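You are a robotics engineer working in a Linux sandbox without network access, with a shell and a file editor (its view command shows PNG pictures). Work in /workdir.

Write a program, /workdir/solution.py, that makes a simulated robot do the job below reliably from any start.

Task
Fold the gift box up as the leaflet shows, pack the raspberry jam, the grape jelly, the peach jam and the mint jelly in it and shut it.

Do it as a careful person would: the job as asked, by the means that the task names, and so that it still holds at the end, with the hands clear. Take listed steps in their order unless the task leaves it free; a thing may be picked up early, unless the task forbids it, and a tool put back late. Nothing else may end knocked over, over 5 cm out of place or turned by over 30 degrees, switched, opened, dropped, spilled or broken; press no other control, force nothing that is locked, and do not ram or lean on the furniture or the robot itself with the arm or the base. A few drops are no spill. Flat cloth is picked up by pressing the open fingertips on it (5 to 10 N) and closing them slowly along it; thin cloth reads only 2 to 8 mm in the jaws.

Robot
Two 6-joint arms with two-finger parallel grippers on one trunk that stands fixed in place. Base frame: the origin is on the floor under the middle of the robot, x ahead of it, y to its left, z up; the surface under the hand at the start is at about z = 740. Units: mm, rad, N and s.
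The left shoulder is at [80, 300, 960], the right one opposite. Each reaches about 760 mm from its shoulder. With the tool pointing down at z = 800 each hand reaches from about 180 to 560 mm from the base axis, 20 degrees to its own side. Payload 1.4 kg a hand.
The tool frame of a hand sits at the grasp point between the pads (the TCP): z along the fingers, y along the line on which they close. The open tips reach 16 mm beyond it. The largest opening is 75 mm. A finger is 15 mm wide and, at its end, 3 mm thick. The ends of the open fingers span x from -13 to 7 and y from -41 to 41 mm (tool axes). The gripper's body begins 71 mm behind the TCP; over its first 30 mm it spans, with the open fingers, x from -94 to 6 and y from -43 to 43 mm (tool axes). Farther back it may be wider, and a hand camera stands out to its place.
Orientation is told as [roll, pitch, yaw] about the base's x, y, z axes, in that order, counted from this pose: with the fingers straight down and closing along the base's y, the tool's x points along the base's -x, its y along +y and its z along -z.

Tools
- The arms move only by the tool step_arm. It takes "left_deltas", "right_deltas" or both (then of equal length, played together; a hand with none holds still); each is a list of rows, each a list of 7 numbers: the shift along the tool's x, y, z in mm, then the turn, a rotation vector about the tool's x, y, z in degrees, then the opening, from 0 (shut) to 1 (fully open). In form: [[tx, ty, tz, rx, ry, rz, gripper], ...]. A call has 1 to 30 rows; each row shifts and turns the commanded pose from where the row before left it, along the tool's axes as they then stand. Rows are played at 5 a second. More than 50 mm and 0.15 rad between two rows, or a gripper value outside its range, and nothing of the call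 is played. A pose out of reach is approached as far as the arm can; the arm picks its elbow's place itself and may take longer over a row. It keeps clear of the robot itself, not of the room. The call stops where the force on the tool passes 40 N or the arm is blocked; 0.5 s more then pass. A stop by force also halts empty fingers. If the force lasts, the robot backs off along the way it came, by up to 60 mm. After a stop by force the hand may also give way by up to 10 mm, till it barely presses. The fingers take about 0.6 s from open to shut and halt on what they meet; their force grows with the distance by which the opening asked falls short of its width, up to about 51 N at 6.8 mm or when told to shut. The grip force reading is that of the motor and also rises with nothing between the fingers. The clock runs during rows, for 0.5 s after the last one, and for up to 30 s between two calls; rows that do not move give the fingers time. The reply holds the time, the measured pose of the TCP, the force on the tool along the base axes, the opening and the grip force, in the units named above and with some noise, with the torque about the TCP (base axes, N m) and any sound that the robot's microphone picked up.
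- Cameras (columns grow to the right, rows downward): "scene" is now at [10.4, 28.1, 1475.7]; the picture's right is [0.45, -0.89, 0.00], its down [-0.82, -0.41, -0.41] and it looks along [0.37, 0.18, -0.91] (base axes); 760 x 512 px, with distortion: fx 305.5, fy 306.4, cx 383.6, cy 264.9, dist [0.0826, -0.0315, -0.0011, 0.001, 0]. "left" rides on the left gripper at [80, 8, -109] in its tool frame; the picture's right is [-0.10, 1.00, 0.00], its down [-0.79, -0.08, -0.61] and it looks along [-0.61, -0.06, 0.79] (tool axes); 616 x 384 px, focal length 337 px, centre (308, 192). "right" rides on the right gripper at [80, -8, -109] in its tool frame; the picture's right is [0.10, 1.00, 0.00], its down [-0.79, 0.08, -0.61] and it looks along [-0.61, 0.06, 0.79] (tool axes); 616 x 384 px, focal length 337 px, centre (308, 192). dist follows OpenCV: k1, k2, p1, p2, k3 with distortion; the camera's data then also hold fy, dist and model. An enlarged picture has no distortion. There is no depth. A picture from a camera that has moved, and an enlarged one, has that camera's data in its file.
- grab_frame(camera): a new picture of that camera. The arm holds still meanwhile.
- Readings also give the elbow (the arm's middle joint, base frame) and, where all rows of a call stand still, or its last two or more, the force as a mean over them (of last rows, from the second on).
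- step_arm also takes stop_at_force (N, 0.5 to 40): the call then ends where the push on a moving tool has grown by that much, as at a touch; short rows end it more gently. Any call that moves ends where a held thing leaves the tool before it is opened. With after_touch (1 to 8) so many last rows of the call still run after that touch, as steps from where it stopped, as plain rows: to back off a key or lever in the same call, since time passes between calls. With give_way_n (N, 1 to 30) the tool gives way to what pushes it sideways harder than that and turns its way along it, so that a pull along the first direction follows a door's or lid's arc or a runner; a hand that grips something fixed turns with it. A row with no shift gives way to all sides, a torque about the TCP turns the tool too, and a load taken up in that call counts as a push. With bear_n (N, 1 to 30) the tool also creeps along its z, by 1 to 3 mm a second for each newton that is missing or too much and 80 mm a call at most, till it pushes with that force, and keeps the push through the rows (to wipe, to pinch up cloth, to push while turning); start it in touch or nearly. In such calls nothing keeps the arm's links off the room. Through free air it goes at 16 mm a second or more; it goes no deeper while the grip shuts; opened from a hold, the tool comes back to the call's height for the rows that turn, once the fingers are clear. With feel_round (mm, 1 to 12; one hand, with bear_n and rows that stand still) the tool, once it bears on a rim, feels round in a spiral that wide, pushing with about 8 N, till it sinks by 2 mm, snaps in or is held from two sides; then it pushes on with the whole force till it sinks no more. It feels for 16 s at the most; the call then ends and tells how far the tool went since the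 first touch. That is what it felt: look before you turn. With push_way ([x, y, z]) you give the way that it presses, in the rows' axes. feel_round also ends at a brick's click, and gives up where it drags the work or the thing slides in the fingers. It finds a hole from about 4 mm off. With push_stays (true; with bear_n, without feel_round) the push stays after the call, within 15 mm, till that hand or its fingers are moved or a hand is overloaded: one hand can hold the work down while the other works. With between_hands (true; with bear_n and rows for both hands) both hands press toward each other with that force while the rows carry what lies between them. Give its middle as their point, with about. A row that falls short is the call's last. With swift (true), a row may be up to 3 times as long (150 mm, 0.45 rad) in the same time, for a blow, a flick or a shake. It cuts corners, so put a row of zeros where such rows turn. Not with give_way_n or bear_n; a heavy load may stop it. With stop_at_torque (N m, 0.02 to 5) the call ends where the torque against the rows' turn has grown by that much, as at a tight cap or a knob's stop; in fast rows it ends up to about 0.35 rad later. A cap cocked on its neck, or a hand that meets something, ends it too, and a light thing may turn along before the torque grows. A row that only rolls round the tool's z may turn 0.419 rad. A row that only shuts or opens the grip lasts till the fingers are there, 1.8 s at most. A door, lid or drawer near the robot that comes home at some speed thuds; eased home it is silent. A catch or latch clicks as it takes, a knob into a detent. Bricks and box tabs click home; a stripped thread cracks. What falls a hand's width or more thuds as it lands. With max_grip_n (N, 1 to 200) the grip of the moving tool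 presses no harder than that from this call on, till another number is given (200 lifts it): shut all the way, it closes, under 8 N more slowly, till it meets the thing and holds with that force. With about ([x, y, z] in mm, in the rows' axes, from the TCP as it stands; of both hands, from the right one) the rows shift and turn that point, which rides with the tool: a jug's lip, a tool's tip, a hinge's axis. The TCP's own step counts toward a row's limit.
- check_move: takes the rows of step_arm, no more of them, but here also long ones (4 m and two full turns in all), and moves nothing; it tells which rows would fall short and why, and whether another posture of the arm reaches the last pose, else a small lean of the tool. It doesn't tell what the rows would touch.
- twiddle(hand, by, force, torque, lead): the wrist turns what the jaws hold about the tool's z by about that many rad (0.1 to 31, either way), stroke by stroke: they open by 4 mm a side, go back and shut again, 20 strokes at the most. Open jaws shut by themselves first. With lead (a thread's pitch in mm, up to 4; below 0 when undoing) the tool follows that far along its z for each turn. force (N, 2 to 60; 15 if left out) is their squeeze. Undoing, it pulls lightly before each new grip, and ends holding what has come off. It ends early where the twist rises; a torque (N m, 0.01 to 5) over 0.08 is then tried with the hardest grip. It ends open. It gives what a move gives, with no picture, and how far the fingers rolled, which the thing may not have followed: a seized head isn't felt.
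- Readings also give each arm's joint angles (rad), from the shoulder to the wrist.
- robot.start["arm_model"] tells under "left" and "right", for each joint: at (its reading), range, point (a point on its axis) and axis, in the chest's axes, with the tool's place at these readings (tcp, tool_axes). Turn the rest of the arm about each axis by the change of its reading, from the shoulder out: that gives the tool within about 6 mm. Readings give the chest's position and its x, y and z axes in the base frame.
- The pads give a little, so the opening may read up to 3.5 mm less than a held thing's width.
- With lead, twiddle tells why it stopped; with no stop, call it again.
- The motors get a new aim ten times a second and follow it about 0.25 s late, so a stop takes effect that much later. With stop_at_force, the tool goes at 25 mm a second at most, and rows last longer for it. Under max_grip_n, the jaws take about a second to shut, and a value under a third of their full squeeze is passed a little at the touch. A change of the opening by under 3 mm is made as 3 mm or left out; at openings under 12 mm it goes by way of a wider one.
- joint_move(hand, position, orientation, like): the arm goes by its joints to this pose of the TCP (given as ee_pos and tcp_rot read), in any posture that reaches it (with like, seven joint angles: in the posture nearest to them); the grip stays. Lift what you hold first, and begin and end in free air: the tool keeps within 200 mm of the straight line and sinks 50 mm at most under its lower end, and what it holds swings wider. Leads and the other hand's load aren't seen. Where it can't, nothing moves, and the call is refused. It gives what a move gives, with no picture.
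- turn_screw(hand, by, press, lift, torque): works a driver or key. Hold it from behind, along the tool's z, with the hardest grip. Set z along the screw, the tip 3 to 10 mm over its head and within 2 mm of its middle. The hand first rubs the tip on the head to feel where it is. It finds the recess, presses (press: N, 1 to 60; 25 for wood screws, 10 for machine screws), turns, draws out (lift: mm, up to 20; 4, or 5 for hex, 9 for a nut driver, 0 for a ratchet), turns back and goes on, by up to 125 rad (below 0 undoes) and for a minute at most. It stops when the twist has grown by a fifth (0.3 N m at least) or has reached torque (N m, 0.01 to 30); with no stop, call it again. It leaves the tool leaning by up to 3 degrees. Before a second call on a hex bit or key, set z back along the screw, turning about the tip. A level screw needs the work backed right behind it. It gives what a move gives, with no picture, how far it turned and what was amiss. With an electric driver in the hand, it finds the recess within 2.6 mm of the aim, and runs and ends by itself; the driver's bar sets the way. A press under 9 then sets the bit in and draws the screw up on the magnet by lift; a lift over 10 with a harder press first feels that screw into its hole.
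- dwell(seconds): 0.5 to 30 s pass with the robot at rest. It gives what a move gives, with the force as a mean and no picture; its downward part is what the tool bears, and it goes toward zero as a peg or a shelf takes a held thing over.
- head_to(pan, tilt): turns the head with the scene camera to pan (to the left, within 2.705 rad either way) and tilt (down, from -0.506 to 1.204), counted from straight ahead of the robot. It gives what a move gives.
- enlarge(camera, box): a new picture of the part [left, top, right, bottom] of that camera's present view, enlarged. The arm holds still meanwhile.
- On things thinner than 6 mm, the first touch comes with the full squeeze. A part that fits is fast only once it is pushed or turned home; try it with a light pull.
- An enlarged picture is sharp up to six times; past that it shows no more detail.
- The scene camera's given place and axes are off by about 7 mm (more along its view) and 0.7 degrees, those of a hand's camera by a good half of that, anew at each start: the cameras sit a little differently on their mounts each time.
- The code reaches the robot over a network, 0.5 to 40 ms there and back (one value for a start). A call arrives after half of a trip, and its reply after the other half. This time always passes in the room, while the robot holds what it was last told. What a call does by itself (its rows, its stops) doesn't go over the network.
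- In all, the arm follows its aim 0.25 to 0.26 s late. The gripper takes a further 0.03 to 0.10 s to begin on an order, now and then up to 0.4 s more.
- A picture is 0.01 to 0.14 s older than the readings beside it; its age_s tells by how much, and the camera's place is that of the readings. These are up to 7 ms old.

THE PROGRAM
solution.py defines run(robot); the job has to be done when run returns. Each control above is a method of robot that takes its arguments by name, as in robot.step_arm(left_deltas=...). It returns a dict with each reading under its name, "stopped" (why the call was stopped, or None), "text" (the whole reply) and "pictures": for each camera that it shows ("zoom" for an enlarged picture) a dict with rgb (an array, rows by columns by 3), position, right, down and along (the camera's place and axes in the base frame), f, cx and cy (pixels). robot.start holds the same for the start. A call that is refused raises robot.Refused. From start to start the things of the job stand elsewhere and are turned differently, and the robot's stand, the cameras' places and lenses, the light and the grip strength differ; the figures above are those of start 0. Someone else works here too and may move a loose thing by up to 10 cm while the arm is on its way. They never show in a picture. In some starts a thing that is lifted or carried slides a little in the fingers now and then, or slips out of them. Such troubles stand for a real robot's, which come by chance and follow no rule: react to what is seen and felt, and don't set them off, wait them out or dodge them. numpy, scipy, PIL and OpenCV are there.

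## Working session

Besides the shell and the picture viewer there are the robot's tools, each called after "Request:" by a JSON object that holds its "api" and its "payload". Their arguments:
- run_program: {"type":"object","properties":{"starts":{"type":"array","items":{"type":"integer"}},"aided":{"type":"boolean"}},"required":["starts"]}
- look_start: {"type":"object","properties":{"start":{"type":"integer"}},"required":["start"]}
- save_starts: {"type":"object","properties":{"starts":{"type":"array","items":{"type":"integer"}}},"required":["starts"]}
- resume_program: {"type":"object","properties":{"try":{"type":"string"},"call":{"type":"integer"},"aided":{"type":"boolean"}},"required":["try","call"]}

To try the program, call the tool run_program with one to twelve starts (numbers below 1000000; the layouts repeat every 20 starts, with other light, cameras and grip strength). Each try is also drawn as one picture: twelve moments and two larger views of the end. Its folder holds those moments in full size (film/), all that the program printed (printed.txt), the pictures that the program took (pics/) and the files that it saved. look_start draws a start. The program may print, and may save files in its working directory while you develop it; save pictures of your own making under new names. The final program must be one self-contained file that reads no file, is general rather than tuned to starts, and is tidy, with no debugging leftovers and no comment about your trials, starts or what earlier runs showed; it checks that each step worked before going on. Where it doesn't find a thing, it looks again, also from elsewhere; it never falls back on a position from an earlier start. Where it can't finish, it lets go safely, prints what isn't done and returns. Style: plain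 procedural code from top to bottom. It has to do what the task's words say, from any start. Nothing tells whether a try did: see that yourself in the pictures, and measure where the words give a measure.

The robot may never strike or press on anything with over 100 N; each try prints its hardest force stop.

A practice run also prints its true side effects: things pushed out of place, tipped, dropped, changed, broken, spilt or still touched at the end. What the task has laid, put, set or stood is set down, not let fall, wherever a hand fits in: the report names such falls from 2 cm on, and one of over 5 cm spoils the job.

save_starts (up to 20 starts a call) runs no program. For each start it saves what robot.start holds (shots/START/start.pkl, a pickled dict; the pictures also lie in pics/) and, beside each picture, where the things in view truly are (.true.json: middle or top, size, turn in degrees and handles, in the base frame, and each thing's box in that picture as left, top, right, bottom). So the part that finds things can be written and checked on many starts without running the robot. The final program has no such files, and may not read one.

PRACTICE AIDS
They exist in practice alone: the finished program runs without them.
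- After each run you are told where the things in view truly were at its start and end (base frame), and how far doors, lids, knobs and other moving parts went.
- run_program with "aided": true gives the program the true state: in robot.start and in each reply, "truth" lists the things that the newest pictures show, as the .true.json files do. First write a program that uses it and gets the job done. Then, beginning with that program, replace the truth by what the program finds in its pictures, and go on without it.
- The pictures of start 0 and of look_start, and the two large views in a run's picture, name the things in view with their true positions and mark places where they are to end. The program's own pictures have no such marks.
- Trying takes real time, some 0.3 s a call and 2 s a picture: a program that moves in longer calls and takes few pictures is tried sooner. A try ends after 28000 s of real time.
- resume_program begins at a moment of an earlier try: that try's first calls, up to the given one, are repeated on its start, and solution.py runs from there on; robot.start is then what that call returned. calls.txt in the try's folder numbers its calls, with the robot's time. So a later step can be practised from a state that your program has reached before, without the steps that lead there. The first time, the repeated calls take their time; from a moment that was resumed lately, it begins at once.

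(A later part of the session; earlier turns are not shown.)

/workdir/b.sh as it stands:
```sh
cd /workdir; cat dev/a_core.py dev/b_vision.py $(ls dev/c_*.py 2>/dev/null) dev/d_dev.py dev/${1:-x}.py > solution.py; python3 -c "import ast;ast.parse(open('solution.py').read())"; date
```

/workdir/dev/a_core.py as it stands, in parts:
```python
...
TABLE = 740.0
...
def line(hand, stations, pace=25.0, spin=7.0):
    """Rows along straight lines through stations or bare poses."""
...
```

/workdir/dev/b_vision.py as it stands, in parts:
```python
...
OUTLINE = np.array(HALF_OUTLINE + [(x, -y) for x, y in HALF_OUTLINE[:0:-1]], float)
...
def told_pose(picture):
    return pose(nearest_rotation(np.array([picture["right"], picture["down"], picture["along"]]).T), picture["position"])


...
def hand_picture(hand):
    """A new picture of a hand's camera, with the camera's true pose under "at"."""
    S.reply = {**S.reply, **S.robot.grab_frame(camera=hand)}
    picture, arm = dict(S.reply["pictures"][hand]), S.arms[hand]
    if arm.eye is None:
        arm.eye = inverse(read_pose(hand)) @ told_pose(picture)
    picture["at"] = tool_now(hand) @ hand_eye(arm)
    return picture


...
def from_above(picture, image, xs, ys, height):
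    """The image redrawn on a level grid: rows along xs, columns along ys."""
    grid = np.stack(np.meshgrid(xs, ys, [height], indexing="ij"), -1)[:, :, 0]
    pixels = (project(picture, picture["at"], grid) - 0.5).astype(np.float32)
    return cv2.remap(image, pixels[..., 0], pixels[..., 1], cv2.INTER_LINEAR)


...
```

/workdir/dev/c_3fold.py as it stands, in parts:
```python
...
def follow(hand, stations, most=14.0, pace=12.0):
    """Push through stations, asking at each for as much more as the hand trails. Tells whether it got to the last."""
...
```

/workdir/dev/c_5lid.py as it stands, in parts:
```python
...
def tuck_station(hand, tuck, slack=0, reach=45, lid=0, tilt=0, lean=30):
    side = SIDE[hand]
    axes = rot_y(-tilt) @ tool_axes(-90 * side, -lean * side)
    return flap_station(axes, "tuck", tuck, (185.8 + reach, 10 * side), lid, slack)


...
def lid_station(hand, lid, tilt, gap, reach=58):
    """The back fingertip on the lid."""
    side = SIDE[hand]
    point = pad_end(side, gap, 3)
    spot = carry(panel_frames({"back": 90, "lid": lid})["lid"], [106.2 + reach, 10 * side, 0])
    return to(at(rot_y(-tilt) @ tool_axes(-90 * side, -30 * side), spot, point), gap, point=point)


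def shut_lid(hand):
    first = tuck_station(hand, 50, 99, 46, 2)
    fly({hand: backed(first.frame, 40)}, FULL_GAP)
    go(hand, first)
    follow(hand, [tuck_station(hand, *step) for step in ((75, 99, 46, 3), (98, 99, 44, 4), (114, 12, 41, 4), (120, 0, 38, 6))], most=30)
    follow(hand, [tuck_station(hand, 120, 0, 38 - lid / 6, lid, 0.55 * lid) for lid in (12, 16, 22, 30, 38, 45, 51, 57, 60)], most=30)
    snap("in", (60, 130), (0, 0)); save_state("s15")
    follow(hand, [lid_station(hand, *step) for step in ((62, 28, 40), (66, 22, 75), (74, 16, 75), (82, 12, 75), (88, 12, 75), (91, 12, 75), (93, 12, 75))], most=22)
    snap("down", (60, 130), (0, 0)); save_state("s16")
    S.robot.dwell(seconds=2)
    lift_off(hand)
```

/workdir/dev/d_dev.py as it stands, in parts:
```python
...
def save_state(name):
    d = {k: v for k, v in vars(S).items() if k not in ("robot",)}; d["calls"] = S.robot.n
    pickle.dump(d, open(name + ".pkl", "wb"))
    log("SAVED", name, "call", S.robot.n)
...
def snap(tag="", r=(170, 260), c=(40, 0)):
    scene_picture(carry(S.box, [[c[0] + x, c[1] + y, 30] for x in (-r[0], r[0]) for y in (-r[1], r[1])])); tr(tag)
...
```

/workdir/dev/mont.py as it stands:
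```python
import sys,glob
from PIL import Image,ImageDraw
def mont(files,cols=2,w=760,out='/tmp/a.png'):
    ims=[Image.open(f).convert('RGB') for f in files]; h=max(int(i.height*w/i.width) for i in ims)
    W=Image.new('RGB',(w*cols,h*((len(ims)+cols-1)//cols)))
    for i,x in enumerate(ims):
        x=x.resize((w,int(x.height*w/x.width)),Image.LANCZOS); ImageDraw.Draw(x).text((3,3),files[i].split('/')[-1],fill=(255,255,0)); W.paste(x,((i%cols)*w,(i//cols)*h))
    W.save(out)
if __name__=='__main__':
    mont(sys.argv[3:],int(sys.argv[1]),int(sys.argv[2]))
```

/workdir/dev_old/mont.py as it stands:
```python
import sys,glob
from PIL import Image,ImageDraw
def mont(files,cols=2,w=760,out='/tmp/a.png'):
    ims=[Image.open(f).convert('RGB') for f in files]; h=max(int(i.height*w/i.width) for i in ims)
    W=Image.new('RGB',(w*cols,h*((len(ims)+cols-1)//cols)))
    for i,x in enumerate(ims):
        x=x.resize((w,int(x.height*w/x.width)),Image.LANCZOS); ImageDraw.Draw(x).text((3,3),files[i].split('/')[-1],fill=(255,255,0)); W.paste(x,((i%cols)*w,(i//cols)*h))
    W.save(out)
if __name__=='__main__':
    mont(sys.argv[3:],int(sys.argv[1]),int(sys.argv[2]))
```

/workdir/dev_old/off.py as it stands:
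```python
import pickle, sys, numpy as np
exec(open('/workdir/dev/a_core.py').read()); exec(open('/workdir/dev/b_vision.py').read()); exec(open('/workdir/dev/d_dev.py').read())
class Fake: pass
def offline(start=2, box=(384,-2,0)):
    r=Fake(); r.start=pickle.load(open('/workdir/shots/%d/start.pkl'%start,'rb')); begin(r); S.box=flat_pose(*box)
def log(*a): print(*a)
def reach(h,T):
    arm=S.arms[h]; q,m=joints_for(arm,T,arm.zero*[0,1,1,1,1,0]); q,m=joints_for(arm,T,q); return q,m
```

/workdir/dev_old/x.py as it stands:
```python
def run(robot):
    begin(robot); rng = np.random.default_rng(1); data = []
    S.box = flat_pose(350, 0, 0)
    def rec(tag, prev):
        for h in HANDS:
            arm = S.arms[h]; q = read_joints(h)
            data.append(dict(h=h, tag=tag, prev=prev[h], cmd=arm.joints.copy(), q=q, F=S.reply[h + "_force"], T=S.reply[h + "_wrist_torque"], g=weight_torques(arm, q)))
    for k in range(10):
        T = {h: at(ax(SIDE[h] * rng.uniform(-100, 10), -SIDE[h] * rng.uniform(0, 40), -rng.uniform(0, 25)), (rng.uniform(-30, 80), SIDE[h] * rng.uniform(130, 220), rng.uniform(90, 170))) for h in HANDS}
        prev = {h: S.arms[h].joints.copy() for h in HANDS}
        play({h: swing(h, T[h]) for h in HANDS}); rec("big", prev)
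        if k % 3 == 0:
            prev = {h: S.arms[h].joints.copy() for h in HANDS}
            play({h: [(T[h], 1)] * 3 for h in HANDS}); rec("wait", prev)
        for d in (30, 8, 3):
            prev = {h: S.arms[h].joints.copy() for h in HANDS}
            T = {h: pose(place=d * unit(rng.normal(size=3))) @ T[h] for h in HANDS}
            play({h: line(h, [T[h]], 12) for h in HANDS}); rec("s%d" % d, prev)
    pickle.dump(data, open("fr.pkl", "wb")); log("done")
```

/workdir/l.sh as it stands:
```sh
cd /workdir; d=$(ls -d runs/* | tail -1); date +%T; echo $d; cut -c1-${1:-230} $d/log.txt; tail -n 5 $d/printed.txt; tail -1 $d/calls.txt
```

```bash
cd /workdir; cat dev/x.py; echo ----; cat dev/off.py; echo ----; sh l.sh 200; ls runs | tail -8; ls runs/043_start2 runs/043_start2/pics
```

```text
def run(robot):
    load_state(robot, "042_start2/s14")
    shut_lid("left"); hand_picture("left"); tr("hand"); park("left"); sync("shut"); snap("", (60, 130), (0, 0)); S.robot.dwell(seconds=10);  snap("", (30, 30), (-40, 0))
----
import pickle, sys, glob, numpy as np
for f in ['/workdir/dev/a_core.py','/workdir/dev/b_vision.py']+sorted(glob.glob('/workdir/dev/c_*.py'))+['/workdir/dev/d_dev.py']: exec(open(f).read())
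from PIL import Image, ImageDraw
class Fake: Refused=Exception
def offline(start=2, box=(350,0,0)):
    r=Fake(); r.start=pickle.load(open('/workdir/shots/%d/start.pkl'%start,'rb')); begin(r); S.box=flat_pose(*box); S.angles={}
def log(*a): print(*a)
def reach2(h,T):
    arm=S.arms[h]; q,m=joints_for(arm,T,arm.zero*[0,1,1,1,1,0]); q,m=joints_for(arm,T,q); return q,m
def _box(x0,x1,y0,y1,z0,z1,d=5):
    g=np.stack(np.meshgrid(*[np.linspace(a,b,max(2,int(abs(b-a)/d)+1)) for a,b in((x0,x1),(y0,y1),(z0,z1))],indexing='ij'),-1)
    m=np.zeros(g.shape[:3],bool); m[[0,-1]]=m[:,[0,-1]]=m[:,:,[0,-1]]=True; return g[m]
def _finger():
    P=[]
    for z in np.arange(16,-63,-2.0):
        x0=np.interp(-z,[-16,5,32,52,62],[-6,-21,-47,-90,-90]); t=np.interp(-z,[-16,10,52,62],[2.8,6,21,21])
        for x in np.linspace(x0,6,max(3,int((6-x0)/3))): P+= [(x,0,z),(x,t,z)]
    return np.array(P)
FING=_finger()
def hand_parts(h,gap):
    cyl=np.array([(-44+29*np.cos(a),29*np.sin(a),z) for a in np.arange(0,6.28,.2) for z in np.arange(-83,-141,-6)])
    return {'f+':FING+[0,gap/2,0],'f-':FING*[1,-1,1]-[0,gap/2,0],'body':np.vstack([_box(-94,6,-43,43,-83,-62),cyl,_box(-80,-8,-36,36,-205,-140,8)]),
            'cam':np.vstack([_box(66,94,8*SIDE[h]-14,8*SIDE[h]+14,-134,-106),_box(-15,70,-5+4*SIDE[h],5+4*SIDE[h],-132,-120)])}
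def panel_dist(name,frame,pts):
    p=carry(inverse(frame),pts); o=PANELS[name].outline; a=o; b=np.roll(o,-1,0); d=b-a
    w=p[:,None,:2]-a; t=np.clip((w*d).sum(2)/(d*d).sum(1),0,1); e=np.linalg.norm(w-t[...,None]*d,axis=2).min(1)
    cross=((a[:,1]>p[:,1:2])!=(b[:,1]>p[:,1:2]))&(p[:,:1]<a[:,0]+(p[:,1:2]-a[:,1])*d[:,0]/np.where(d[:,1]==0,1e-9,d[:,1]))
    e=np.where(cross.sum(1)%2==1,-e,e); z=np.abs(p[:,2]-1.5)-1.5
    return np.where((e<0)&(z<0),np.maximum(e,z),np.hypot(np.maximum(e,0),np.maximum(z,0)))
def _cyl(p,a,t0,t1,r):
    u=unit(np.cross(a,[.3,.5,.8])); v=np.cross(a,u)
    return np.array([p+a*t+rr*(u*np.cos(f)+v*np.sin(f)) for t in np.linspace(t0,t1,max(3,int((t1-t0)/10))) for f in np.arange(0,6.28,.3) for rr in ((r,r/2,0) if t in (t0,t1) else (r,))])
def arm_parts(h,T):
    q,m=reach2(h,T); tool,p,a=chain(S.arms[h],q); I=inverse(tool)
    d=np.linalg.norm(p[2]-p[3])
    return {'wrist':carry(I,np.vstack([_cyl(p[4],a[4],-68,34,32),_cyl(p[3],a[3],-35,35,36)])),'fore':carry(I,_cyl(p[3],(p[2]-p[3])/d,0,d,35))}
def all_parts(h,T,gap):
    P=hand_parts(h,gap); P['body']=P['body'][P['body'][:,2]>-141]; return {**P,**arm_parts(h,T)}
def clear(h,T,gap,angles,lim=8,tag='',base=np.eye(4),other=None):
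    F=panel_frames(angles); B=inverse(S.box)@T; out=[]
    for k,P in all_parts(h,T,gap).items():
        p=carry(B,P)
        if p[:,2].min()<lim: out.append('%s/table %.0f'%(k,p[:,2].min()))
        for n in PANELS:
            d=panel_dist(n,base@F[n],p)
            if d.min()<lim: out.append('%s/%s %.0f%s'%(k,abbr(n),d.min(),'' if k[:2] not in ('f+','f-') else '@z%.0f'%P[d.argmin(),2]))
    if other is not None:
        o=np.vstack([carry(other[1],P) for P in all_parts(*other).values()]); m=np.vstack([carry(T,P) for P in all_parts(h,T,gap).values()])
        out.append('hands %.0f'%(cKDTree(o).query(m)[0].min()))
    q,m=reach2(h,T); arm=S.arms[h]; mar=np.minimum(q-arm.limits[:,0],arm.limits[:,1]-q); w=chain(arm,q)[1][3]
    print(tag,h[0],('MISS %.0f '%m if m>1 else '')+'j%d %.2f'%(mar.argmin(),mar.min()),'q2 %.2f'%q[2],'w',w.round(0),'|',', '.join(out))
def draw(items,angles,out='/tmp/a.png',sc=1.5):
    """items: [(hand,T,gap)]; three views"""
    F=panel_frames(angles); W=Image.new('RGB',(1500,900),'white'); D=ImageDraw.Draw(W)
    views=[lambda p:(450-p[...,1]*sc,330-p[...,2]*sc),lambda p:(1180+p[...,0]*sc,330-p[...,2]*sc),lambda p:(450-p[...,1]*sc,700-p[...,0]*sc)]
    for v in views:
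        for i,(h,T,g) in enumerate(items):
            for P in hand_parts(h,g).values():
                u,w=v(carry(inverse(S.box)@T,P)); D.point(list(zip(u,w)),fill=['blue','red','green','purple'][i%4])
        for n,p in PANELS.items():
            u,w=v(carry(F[n],np.c_[p.outline,np.full(len(p.outline),1.5)])); D.polygon(list(zip(u,w)),outline='brown')
    W.save(out)
def pushed(h,T,gap,A,name,lo=0,hi=181):
    """angle to which the hand drives this crease (scan from above)"""
    B=inverse(S.box)@T; P=carry(B,np.vstack([v for k,v in hand_parts(h,gap).items() if k in ('f+','f-')]))
    names=[n for n in PANELS if n==name or PANELS[n].parent==name and 'ear' not in n or name=='back' and n=='tuck' or name.endswith('outer') and n==name.replace('outer','inner')]
    for a in np.arange(hi,lo,-2):
        F=panel_frames({**A,name:a})
        if min(panel_dist(n,F[n],P).min() for n in names)<0.3: return a+1
    return lo
----
17:34:48
runs/043_start2
 577.0  f l -6,9,157 e -1,1,0 F 2,-1,2 g75 back=90 front=90 LI=97 LO=90 LT=82 LW=94 lid=2 RT=83 RW=92 tuck=80  
 578.0  f l -10,10,139 e 2,0,-1 F 0,0,2 g75 lid=4 tuck=98  
 578.7  f l -3,10,129 e 2,0,-1 F 0,1,3 g52 tuck=115  
 580.0  f l 5,8,124 e -3,2,0 F 2,-1,4 g37 tuck=125  
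 581.3  f l 1,9,121 e -4,1,0 F 0,0,2 g32 lid=6 tuck=130  
 582.0  f l 0,8,120 e -6,2,-2 F 4,0,1 g32 lid=8  
 582.7  f l -5,8,118 e -6,2,-4 F 2,0,3 g32 lid=12  
 583.4  f l -7,6,114 e -9,4,-7 F 4,-1,3 g32 lid=17  
 584.6 slip stopped in row 1 (le
 585.8  f l -15,6,106 e -5,4,-6 F 1,3,8 g31 lid=27 tuck=128  stopped in row 1 (left hand): the held thing left the tool; the commanded pose is now the measured one
 586.5  f l -23,6,96 e -1,4,-3 F 1,1,7 g31 lid=40 tuck=124  
 587.5  f l -29,7,88 e 3,3,-1 F -1,1,4 g31 lid=48 tuck=122  
 589.2 slip stopped in row 1 (le
 589.9  f l -25,6,85 e -3,4,-4 F 1,-2,4 g29 lid=53 tuck=125  stopped in row 1 (left hand): the held thing left the tool; the commanded pose is now the measured one
 590.6  f l -25,6,83 e -4,4,-5 F 0,0,7 g29 lid=55  
 590.6 in TRUTH ([402.0, -10.0, 741.0], -90.0, 0) 
 590.6 SAVED s15 call 433
 591.9  f l -1,7,99 e -8,3,-5 F 2,-3,4 g40 tuck=111  
 592.8  f l -4,10,97 e -7,0,-6 F 4,-1,4 g75   
 593.5  f l -1,9,94 e -13,1,-11 F 1,3,12 g75   
 594.3  f l 5,5,91 e -20,5,-15 F 2,4,16 g75   
 595.0  f l 5,3,87 e -22,7,-17 F 4,5,20 g75   
 595.9  f l 5,4,84 e -22,6,-17 F 5,8,22 g75   
 595.9 down TRUTH ([396.0, -8.0, 741.0], -89.0, 0) LFE=89
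 595.9 SAVED s16 call 440
 600.8 hand TRUTH ([388.0, -8.0, 741.0], -86.0, 0) lid=26 tuck=69
 604.0 shut TRUTH ([388.0, -8.0, 741.0], -86.0, 0) RI=96 RO=90
 604.0  TRUTH ([388.0, -8.0, 741.0], -86.0, 0) RFE=89
 604.0  TRUTH ([388.0, -8.0, 741.0], -86.0, 0) 
448 614.5 s enlarge
036_start2
037_start2
038_start2
039_start2
040_start2
041_start2
042_start2
043_start2
runs/043_start2:
calls.txt
film
film.png
log.txt
pics
printed.txt
s15.pkl
s16.pkl
solution.py

runs/043_start2/pics:
475_zoom.json
475_zoom.png
494_zoom.json
494_zoom.png
501_zoom.json
501_zoom.png
504_left.json
504_left.png
506_zoom.json
506_zoom.png
507_zoom.json
507_zoom.png
510_zoom.json
510_zoom.png
```

```bash
cd /workdir; python3 dev/mont.py 2 800 runs/043_start2/pics/494_zoom.png runs/043_start2/pics/501_zoom.png runs/043_start2/pics/504_left.png runs/043_start2/pics/507_zoom.png; grep -v "^$" runs/043_start2/printed.txt | tail -5; cat runs/043_start2/pics/501_zoom.json | head -c 600
```

```text
{"position": [19.0, 0.3, 1477.5], "right": [0.0004, -1.0, 0.0002], "down": [-0.9002, -0.0004, -0.4355], "along": [0.4355, 0.0, -0.9002], "f": 2266.0, "cx": 360.7, "cy": 355.0, "age_s": 0.025}
```

View /tmp/a.png

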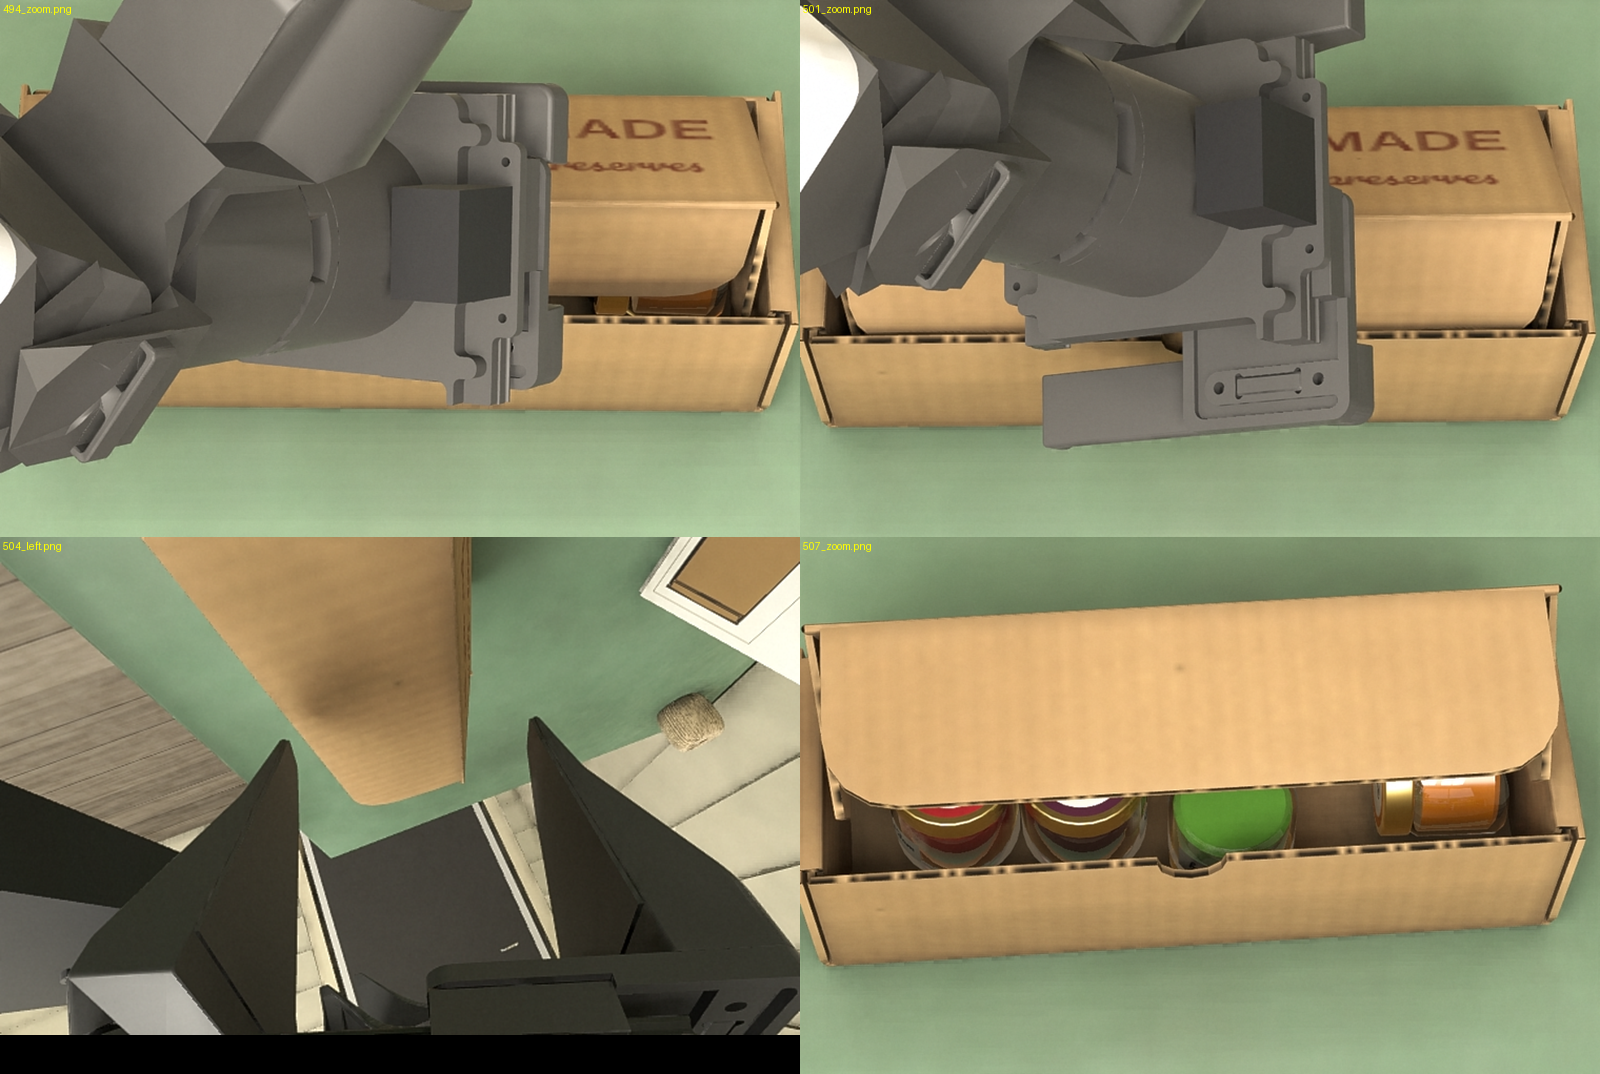

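```bash
cd /workdir; python3 - <<'E'
import re
p='dev/c_5lid.py'; s=open(p).read()
a=s.index('    follow(hand, [tuck_station(hand, 120, 0, 38 - lid / 6')
b=s.index('    snap("down"')
s=s[:a]+'''    follow(hand, [tuck_station(hand, 120, 0, 38 - lid / 6, lid, 0.55 * lid) for lid in (12, 16, 22, 30, 38, 45, 51, 57, 62)], most=30)
    follow(hand, [tuck_station(hand, *step) for step in ((118, 0, 26, 67, 35), (116, 0, 23, 72, 35), (114, 0, 21, 75, 35))], most=30)
    snap("in", (60, 130), (0, 0)); save_state("s15")
    follow(hand, [lid_station(hand, *step) for step in ((73, 30, 45), (77, 22, 75), (83, 16, 75), (88, 12, 75), (91, 12, 75), (93, 12, 75))], most=22)
'''+s[b:]
open(p,'w').write(s)
E
sh b.sh
```

```text
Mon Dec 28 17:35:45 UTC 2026
```

Request:
{"api": "resume_program", "payload": {"try": "042_start2", "call": 415, "aided": true}}

```text
start 2: the program ran to its end; ended at 613 s after 35 calls; force stops 0; side effects: none; picture: runs/044_start2/film.png
truly, at the start (base frame, mm): gift box middle [384.0, -2.0, 741.0], turned -88.0 degrees; raspberry jam middle [479.0, 220.0, 761.0], turned -178.0 degrees; gift box inside top [388.0, -2.0, 743.0], turned -88.0 degrees; grape jelly middle [597.0, 288.0, 761.0], turned 22.0 degrees; peach jam middle [460.0, -335.0, 761.0], turned -1.0 degrees; mint jelly middle [593.0, -352.0, 761.0], turned -43.0 degrees; gift box left outer wall middle [379.0, 154.0, 741.0], turned to -0.0 degrees (shut 90.0, open 0.0); gift box left wall top middle [378.0, 190.0, 741.0], turned to -0.0 degrees (shut 90.0, open 0.0); gift box left front ear middle [308.0, 133.0, 741.0], turned to -0.0 degrees (shut 90.0, open 0.0); gift box left inner wall middle [377.0, 224.0, 741.0], turned to -0.0 degrees (shut 90.0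, open 0.0); gift box left back ear middle [452.0, 138.0, 741.0], turned to 0.0 degrees (shut 90.0, open 0.0); gift box right front ear middle [316.0, -142.0, 741.0], turned to -0.0 degrees (shut 90.0, open 0.0); gift box left lid wing middle [525.0, 137.0, 741.0], turned to 0.0 degrees (shut 90.0, open 0.0); gift box front wall middle [310.0, -4.0, 741.0], turned to -0.0 degrees (shut 90.0, open 0.0); gift box right outer wall middle [388.0, -158.0, 741.0], turned to -0.0 degrees (shut 90.0, open 0.0); gift box right wall top middle [389.0, -194.0, 741.0], turned to -0.0 degrees (shut 90.0, open 0.0)
truly, at the end (base frame, mm): gift box middle [391.0, -5.0, 741.0], turned -90.0 degrees; gift box right wall top middle [390.0, -125.0, 807.0], turned to 83.3 degrees (shut 90.0, open 0.0); gift box left wall top middle [391.0, 115.0, 807.0], turned to 82.3 degrees (shut 90.0, open 0.0); gift box right outer wall middle [390.0, -129.0, 774.0], turned to 89.6 degrees (shut 90.0, open 0.0); gift box left outer wall middle [391.0, 118.0, 774.0], turned to 89.6 degrees (shut 90.0, open 0.0); gift box right inner wall middle [390.0, -121.0, 776.0], turned to 96.1 degrees (shut 90.0, open 0.0); gift box left inner wall middle [391.0, 111.0, 776.0], turned to 97.0 degrees (shut 90.0, open 0.0)
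truly, parts that move: gift box left outer wall turns from 90 (shut) to 0 (open) degrees: -0 at the start, -0 to 89.6 on the way, 89.6 at the end; gift box left wall top turns from 90 (shut) to 0 (open) degrees: -0 at the start, -0 to 82.3 on the way, 82.3 at the end; gift box left front ear turns from 90 (shut) to 0 (open) degrees: -0 at the start, -0 to 89.3 on the way, 89.3 at the end; gift box left inner wall turns from 90 (shut) to 0 (open) degrees: -0 at the start, -0 to 97 on the way, 97 at the end; gift box left back ear turns from 90 (shut) to 0 (open) degrees: 0 at the start, 0 to 0 on the way, 0 at the end; gift box right front ear turns from 90 (shut) to 0 (open) degrees: -0 at the start, -0 to 89.3 on the way, 89.3 at the end; gift box left lid wing turns from 90 (shut) to 0 (open) degrees: 0 at the start, 0 to 94.5 on the way, 94.4 at the end; gift box front wall turns from 90 (shut) to 0 (open) degrees: -0 at the start, -0 to 89.7 on the way, 89.2 at the end
```

```bash
cd /workdir; sh l.sh 150 | tail -n 28
```

```text
 580.1  f l 2,8,122 e -5,2,-1 F 3,0,2 g32 lid=6 tuck=128  
 580.9  f l -1,8,120 e -5,2,-2 F 3,0,2 g32 lid=9  
 581.6  f l -4,8,119 e -7,2,-5 F 3,0,4 g33 lid=12  
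 582.3  f l -8,8,113 e -9,2,-6 F 1,2,6 g29 lid=18 tuck=132  
 583.8 slip stopped in row 1 (le
 584.5  f l -14,6,105 e -7,4,-5 F 3,2,7 g31 lid=27  stopped in row 1 (left hand): the held thing left the tool; the commanded pose is now the measured
 585.2  f l -23,5,97 e -1,5,-3 F 2,0,6 g31 lid=41 tuck=124  
 585.9  f l -28,6,90 e 1,4,-3 F 2,0,6 g31 lid=49 tuck=121  
 586.7  f l -28,7,84 e 0,3,-3 F -2,0,9 g31 lid=54  
 587.4  f l -25,6,82 e -4,4,-6 F -2,0,10 g31 tuck=127  
 588.1  f l -24,5,79 e -7,5,-8 F -3,3,11 g31 tuck=129  
 589.4  f l -21,5,79 e -11,5,-11 F -3,2,14 g29 tuck=133  
 590.1  f l -22,3,80 e -12,7,-14 F -2,2,16 g29   
 590.1 in TRUTH ([400.0, -9.0, 741.0], -91.0, 0) 
 590.1 SAVED s15 call 435
 591.3  f l -22,12,74 e 8,-2,11 F 3,-2,6 g45 lid=86 RW=91 tuck=94  
 592.2  f l -21,15,73 e 6,-5,8 F 1,-1,3 g75 RFE=89  
 593.0  f l -24,17,69 e 8,-7,6 F -3,2,4 g75 lid=88 tuck=92  
 593.7  f l -21,13,67 e 4,-3,3 F -1,3,5 g75 lid=92 tuck=88  
 594.4  f l -18,11,67 e 1,-1,0 F -4,3,8 g75   
 595.1  f l -13,8,67 e -4,2,-3 F -3,2,8 g75   
 595.1 down TRUTH ([391.0, -5.0, 741.0], -90.0, 0) LFE=89
 595.1 SAVED s16 call 442
 599.4 hand TRUTH ([391.0, -5.0, 741.0], -90.0, 0) 
 602.6 shut TRUTH ([391.0, -5.0, 741.0], -90.0, 0) RO=90
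 602.6  TRUTH ([391.0, -5.0, 741.0], -90.0, 0) 
 602.6  TRUTH ([391.0, -5.0, 741.0], -90.0, 0) 
450 613.1 s enlarge
```

```bash
cd /workdir; ls runs/044_start2/pics; python3 dev/mont.py 2 700 $(ls runs/044_start2/pics/*zoom.png | tail -n 5 | sed -n '1p;4p')
```

```text
476_zoom.json
476_zoom.png
496_zoom.json
496_zoom.png
503_zoom.json
503_zoom.png
506_left.json
506_left.png
508_zoom.json
508_zoom.png
509_zoom.json
509_zoom.png
512_zoom.json
512_zoom.png
```

View /tmp/a.png

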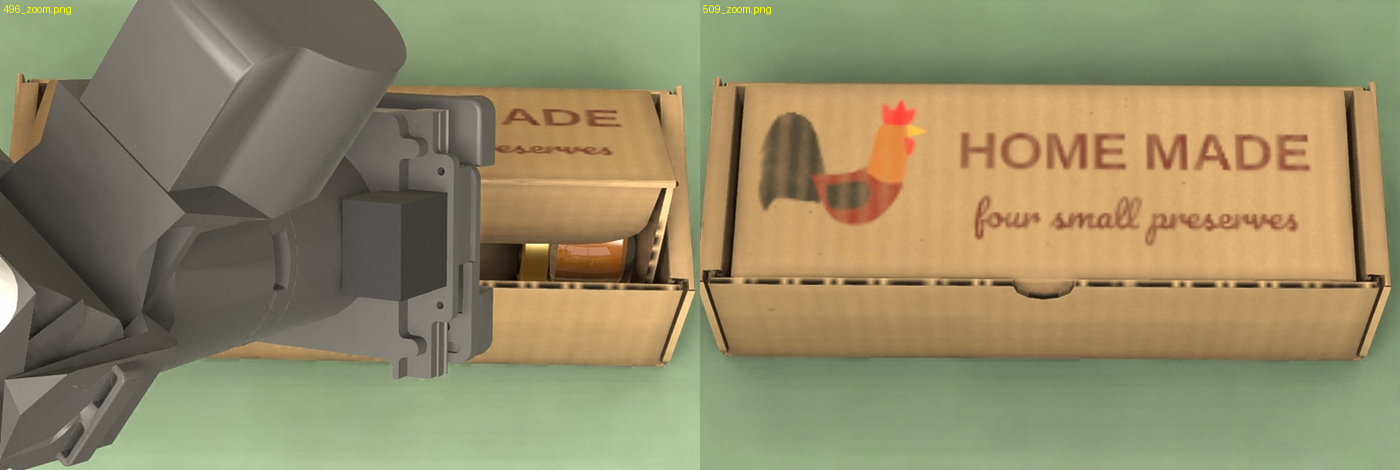

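```bash
cd /workdir; cat dev/rect2.py | head -30; python3 - <<'E'
import json,glob
for s in (0,14):
    f=glob.glob('/workdir/shots/%d/pics/*scene*.true.json'%s)
    d=json.load(open(f[0]))
    print([ (x['name'], x.get('centre')) for x in (d if isinstance(d,list) else d['things'])][:14])
E
```

```text
import json,numpy as np,cv2
c=json.load(open('runs/001_start0/pics/006_zoom.json')); im=cv2.imread('runs/001_start0/pics/006_zoom.png')
def rect(th,c0,S,xr,yr):
    R=np.array([[np.cos(th),-np.sin(th),0],[np.sin(th),np.cos(th),0],[0,0,1]])
    ys=np.arange(yr[0],yr[1],-1/S); xs=np.arange(xr[0],xr[1],-1/S)
    Y,X=np.meshgrid(ys,xs)
    P=np.stack([X,Y,0*X],-1)@R.T+c0-np.array(c['position'])
    z=P@c['along']; u=c['cx']+c['f']*(P@c['right'])/z; v=c['cy']+c['f']*(P@c['down'])/z
    return cv2.remap(im,u.astype('f4'),v.astype('f4'),cv2.INTER_CUBIC)
th=np.radians(-12.8); R=np.array([[np.cos(th),-np.sin(th),0],[np.sin(th),np.cos(th),0],[0,0,1]])
c0=np.array([417,128,743.])+R@np.array([7.7,11.7,0]); th+=np.radians(0.95)
S=4
o=rect(th,c0,S,(260,-115),(30,-275))
o=np.clip(o*1.4,0,255).astype('u1')
g=o.copy()
for x in range(-110,260,10):
    cv2.line(g,(0,int((260-x)*S)),(2000,int((260-x)*S)),(255,255,255) if x%50==0 else (0,0,0)); cv2.putText(o,str(x),(2,int((260-x)*S)),0,.4,(255,255,255))
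for y in range(-270,30,10):
    cv2.line(g,(int((30-y)*S),0),(int((30-y)*S),2000),(255,255,255) if y%50==0 else (0,0,0)); cv2.putText(o,str(-y),(int((30-y)*S),12),0,.4,(255,255,255))
cv2.imwrite('/tmp/rect.png',cv2.addWeighted(o,.8,g,.2,0))
o=rect(th,c0,S,(280,-125),(290,-290)).astype(float)
m=((o[...,2]-o[...,1])>0).astype('u1')
cs,_=cv2.findContours(m,cv2.RETR_EXTERNAL,cv2.CHAIN_APPROX_NONE); k=max(cs,key=len)
a=cv2.approxPolyDP(k,3,True)[:,0]
print([(round(280-p[1]/S,1),round(290-p[0]/S,1)) for p in a.tolist()])
[('gift box', [417.0, 128.0, 741.0]), ('raspberry jam', [622.0, 278.0, 761.0]), ('gift box inside', None), ('grape jelly', [541.0, 326.0, 761.0]), ('peach jam', [578.0, -81.0, 761.0]), ('mint jelly', [484.0, -122.0, 761.0]), ('gift box left front ear', [377.0, 279.0, 741.0]), ('gift box left outer wall', [451.0, 281.0, 741.0]), ('gift box left wall top', [459.0, 316.0, 741.0]), ('gift box left inner wall', [466.0, 350.0, 741.0]), ('gift box front wall', [345.0, 144.0, 741.0]), ('gift box left back ear', [517.0, 247.0, 741.0]), ('gift box back wall', [489.0, 112.0, 741.0]), ('gift box left lid wing', [588.0, 228.0, 741.0])]
[('gift box', [249.0, 4.0, 741.0]), ('raspberry jam', [377.0, 286.0, 761.0]), ('gift box inside', None), ('grape jelly', [468.0, 369.0, 761.0]), ('peach jam', [262.0, -307.0, 761.0]), ('mint jelly', [375.0, -251.0, 761.0]), ('gift box right back ear', [320.0, -134.0, 741.0]), ('gift box right outer wall', [248.0, -152.0, 741.0]), ('gift box right lid wing', [393.0, -131.0, 741.0]), ('gift box right wall top', [248.0, -188.0, 741.0]), ('gift box back wall', [323.0, 4.0, 741.0]), ('gift box right inner wall', [248.0, -223.0, 741.0]), ('gift box lid', [395.0, 3.0, 741.0]), ('gift box right front ear', [176.0, -133.0, 741.0])]
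```

```bash
cd /workdir; cat > /tmp/lay.py <<'E'
exec(open('/workdir/dev/off.py').read())
import json
tiles=[]
for s in range(20):
    st_=pickle.load(open('/workdir/shots/%d/start.pkl'%s,'rb')); p=dict(st_['pictures']['scene']); p['at']=told_pose(p)
    xs,ys=np.arange(900,50,-3.),np.arange(620,-620,-3.)
    im=from_above(p,p['rgb'],xs,ys,TABLE).copy()
    def px(P): return np.int32(np.c_[(620-P[:,1])/3,(900-P[:,0])/3])
    cv2.polylines(im,[px(OUTLINE+[330,0])],True,(0,0,255),1)
    for x in (400,600,800): cv2.line(im,(0,(900-x)//3),(6,(900-x)//3),(255,255,0),2)
    cv2.putText(im,str(s),(8,20),0,.7,(255,255,0),2); tiles.append(im)
Image.fromarray(np.vstack([np.hstack(tiles[i:i+4]) for i in range(0,20,4)])).save('/tmp/a.png')
E
python3 /tmp/lay.py
```

```text
(no output)
```

View /tmp/a.png

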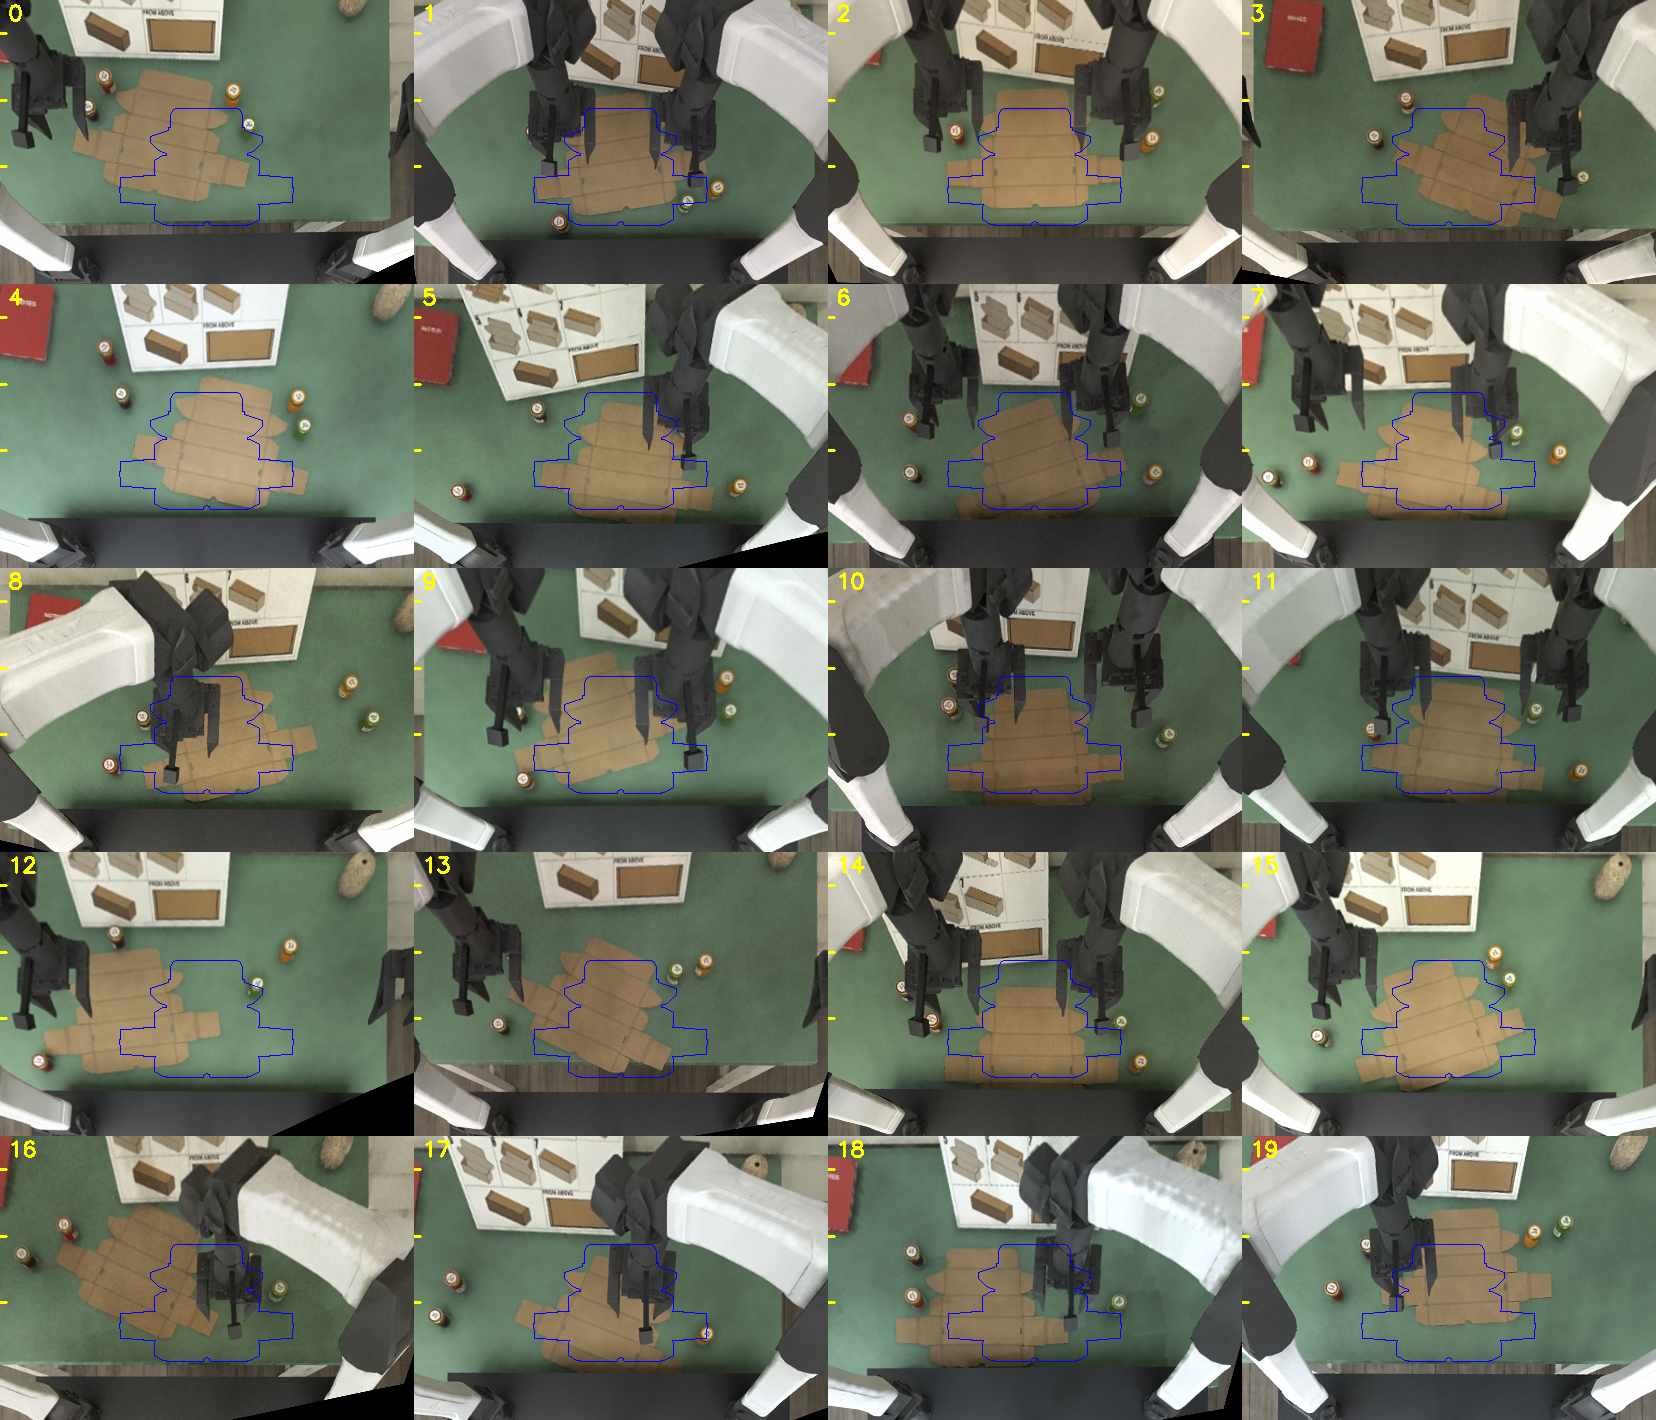

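```bash
cd /workdir; ls runs/041_start2/pics | grep png | tr '\n' ' '; python3 dev/mont.py 3 560 $(ls runs/041_start2/pics/*_left.png runs/041_start2/pics/*_right.png | head -6)
```

```text
322_zoom.png 332_zoom.png 335_zoom.png 343_zoom.png 352_zoom.png 354_left.png 357_left.png 359_left.png 371_left.png 383_right.png 396_right.png 409_zoom.png 425_zoom.png 430_zoom.png 447_zoom.png 452_zoom.png 464_zoom.png 468_zoom.png 481_zoom.png 488_zoom.png 492_zoom.png 
```

View /tmp/a.png

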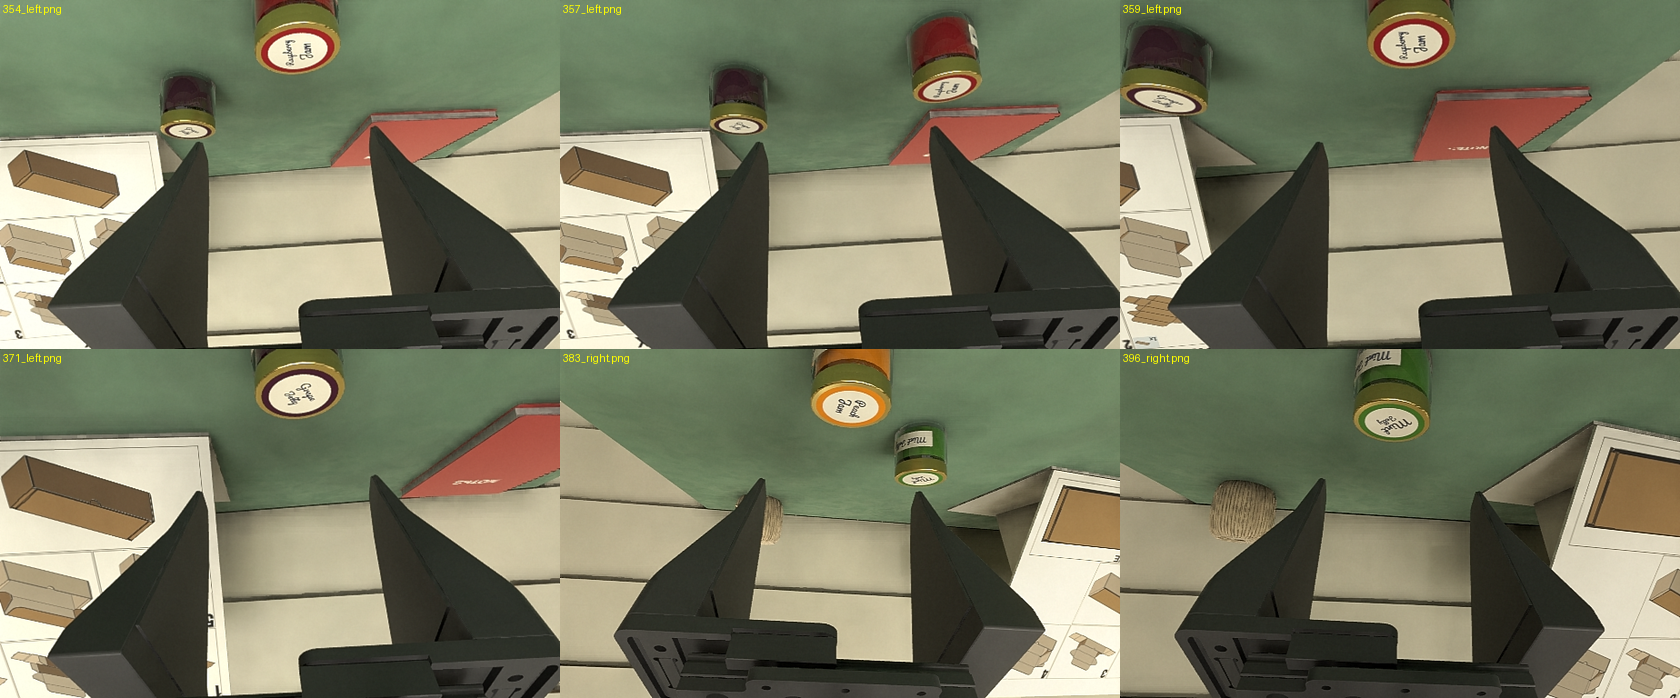

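```bash
cd /workdir; python3 dev/mont.py 2 800 shots/4/pics/000_scene.png shots/14/pics/000_scene.png runs/041_start2/pics/371_left.png runs/041_start2/pics/396_right.png; ls runs/006_start2/pics | grep png | head -30 | tr '\n' ' '
```

```text
000_left.png 000_right.png 000_scene.png 003_scene.png 004_zoom.png 006_left.png 008_left.png 011_left.png 013_left.png 016_left.png 018_left.png 021_left.png 023_left.png 027_right.png 029_right.png 032_right.png 034_right.png 037_right.png 039_right.png 042_right.png 044_right.png 047_right.png 
```

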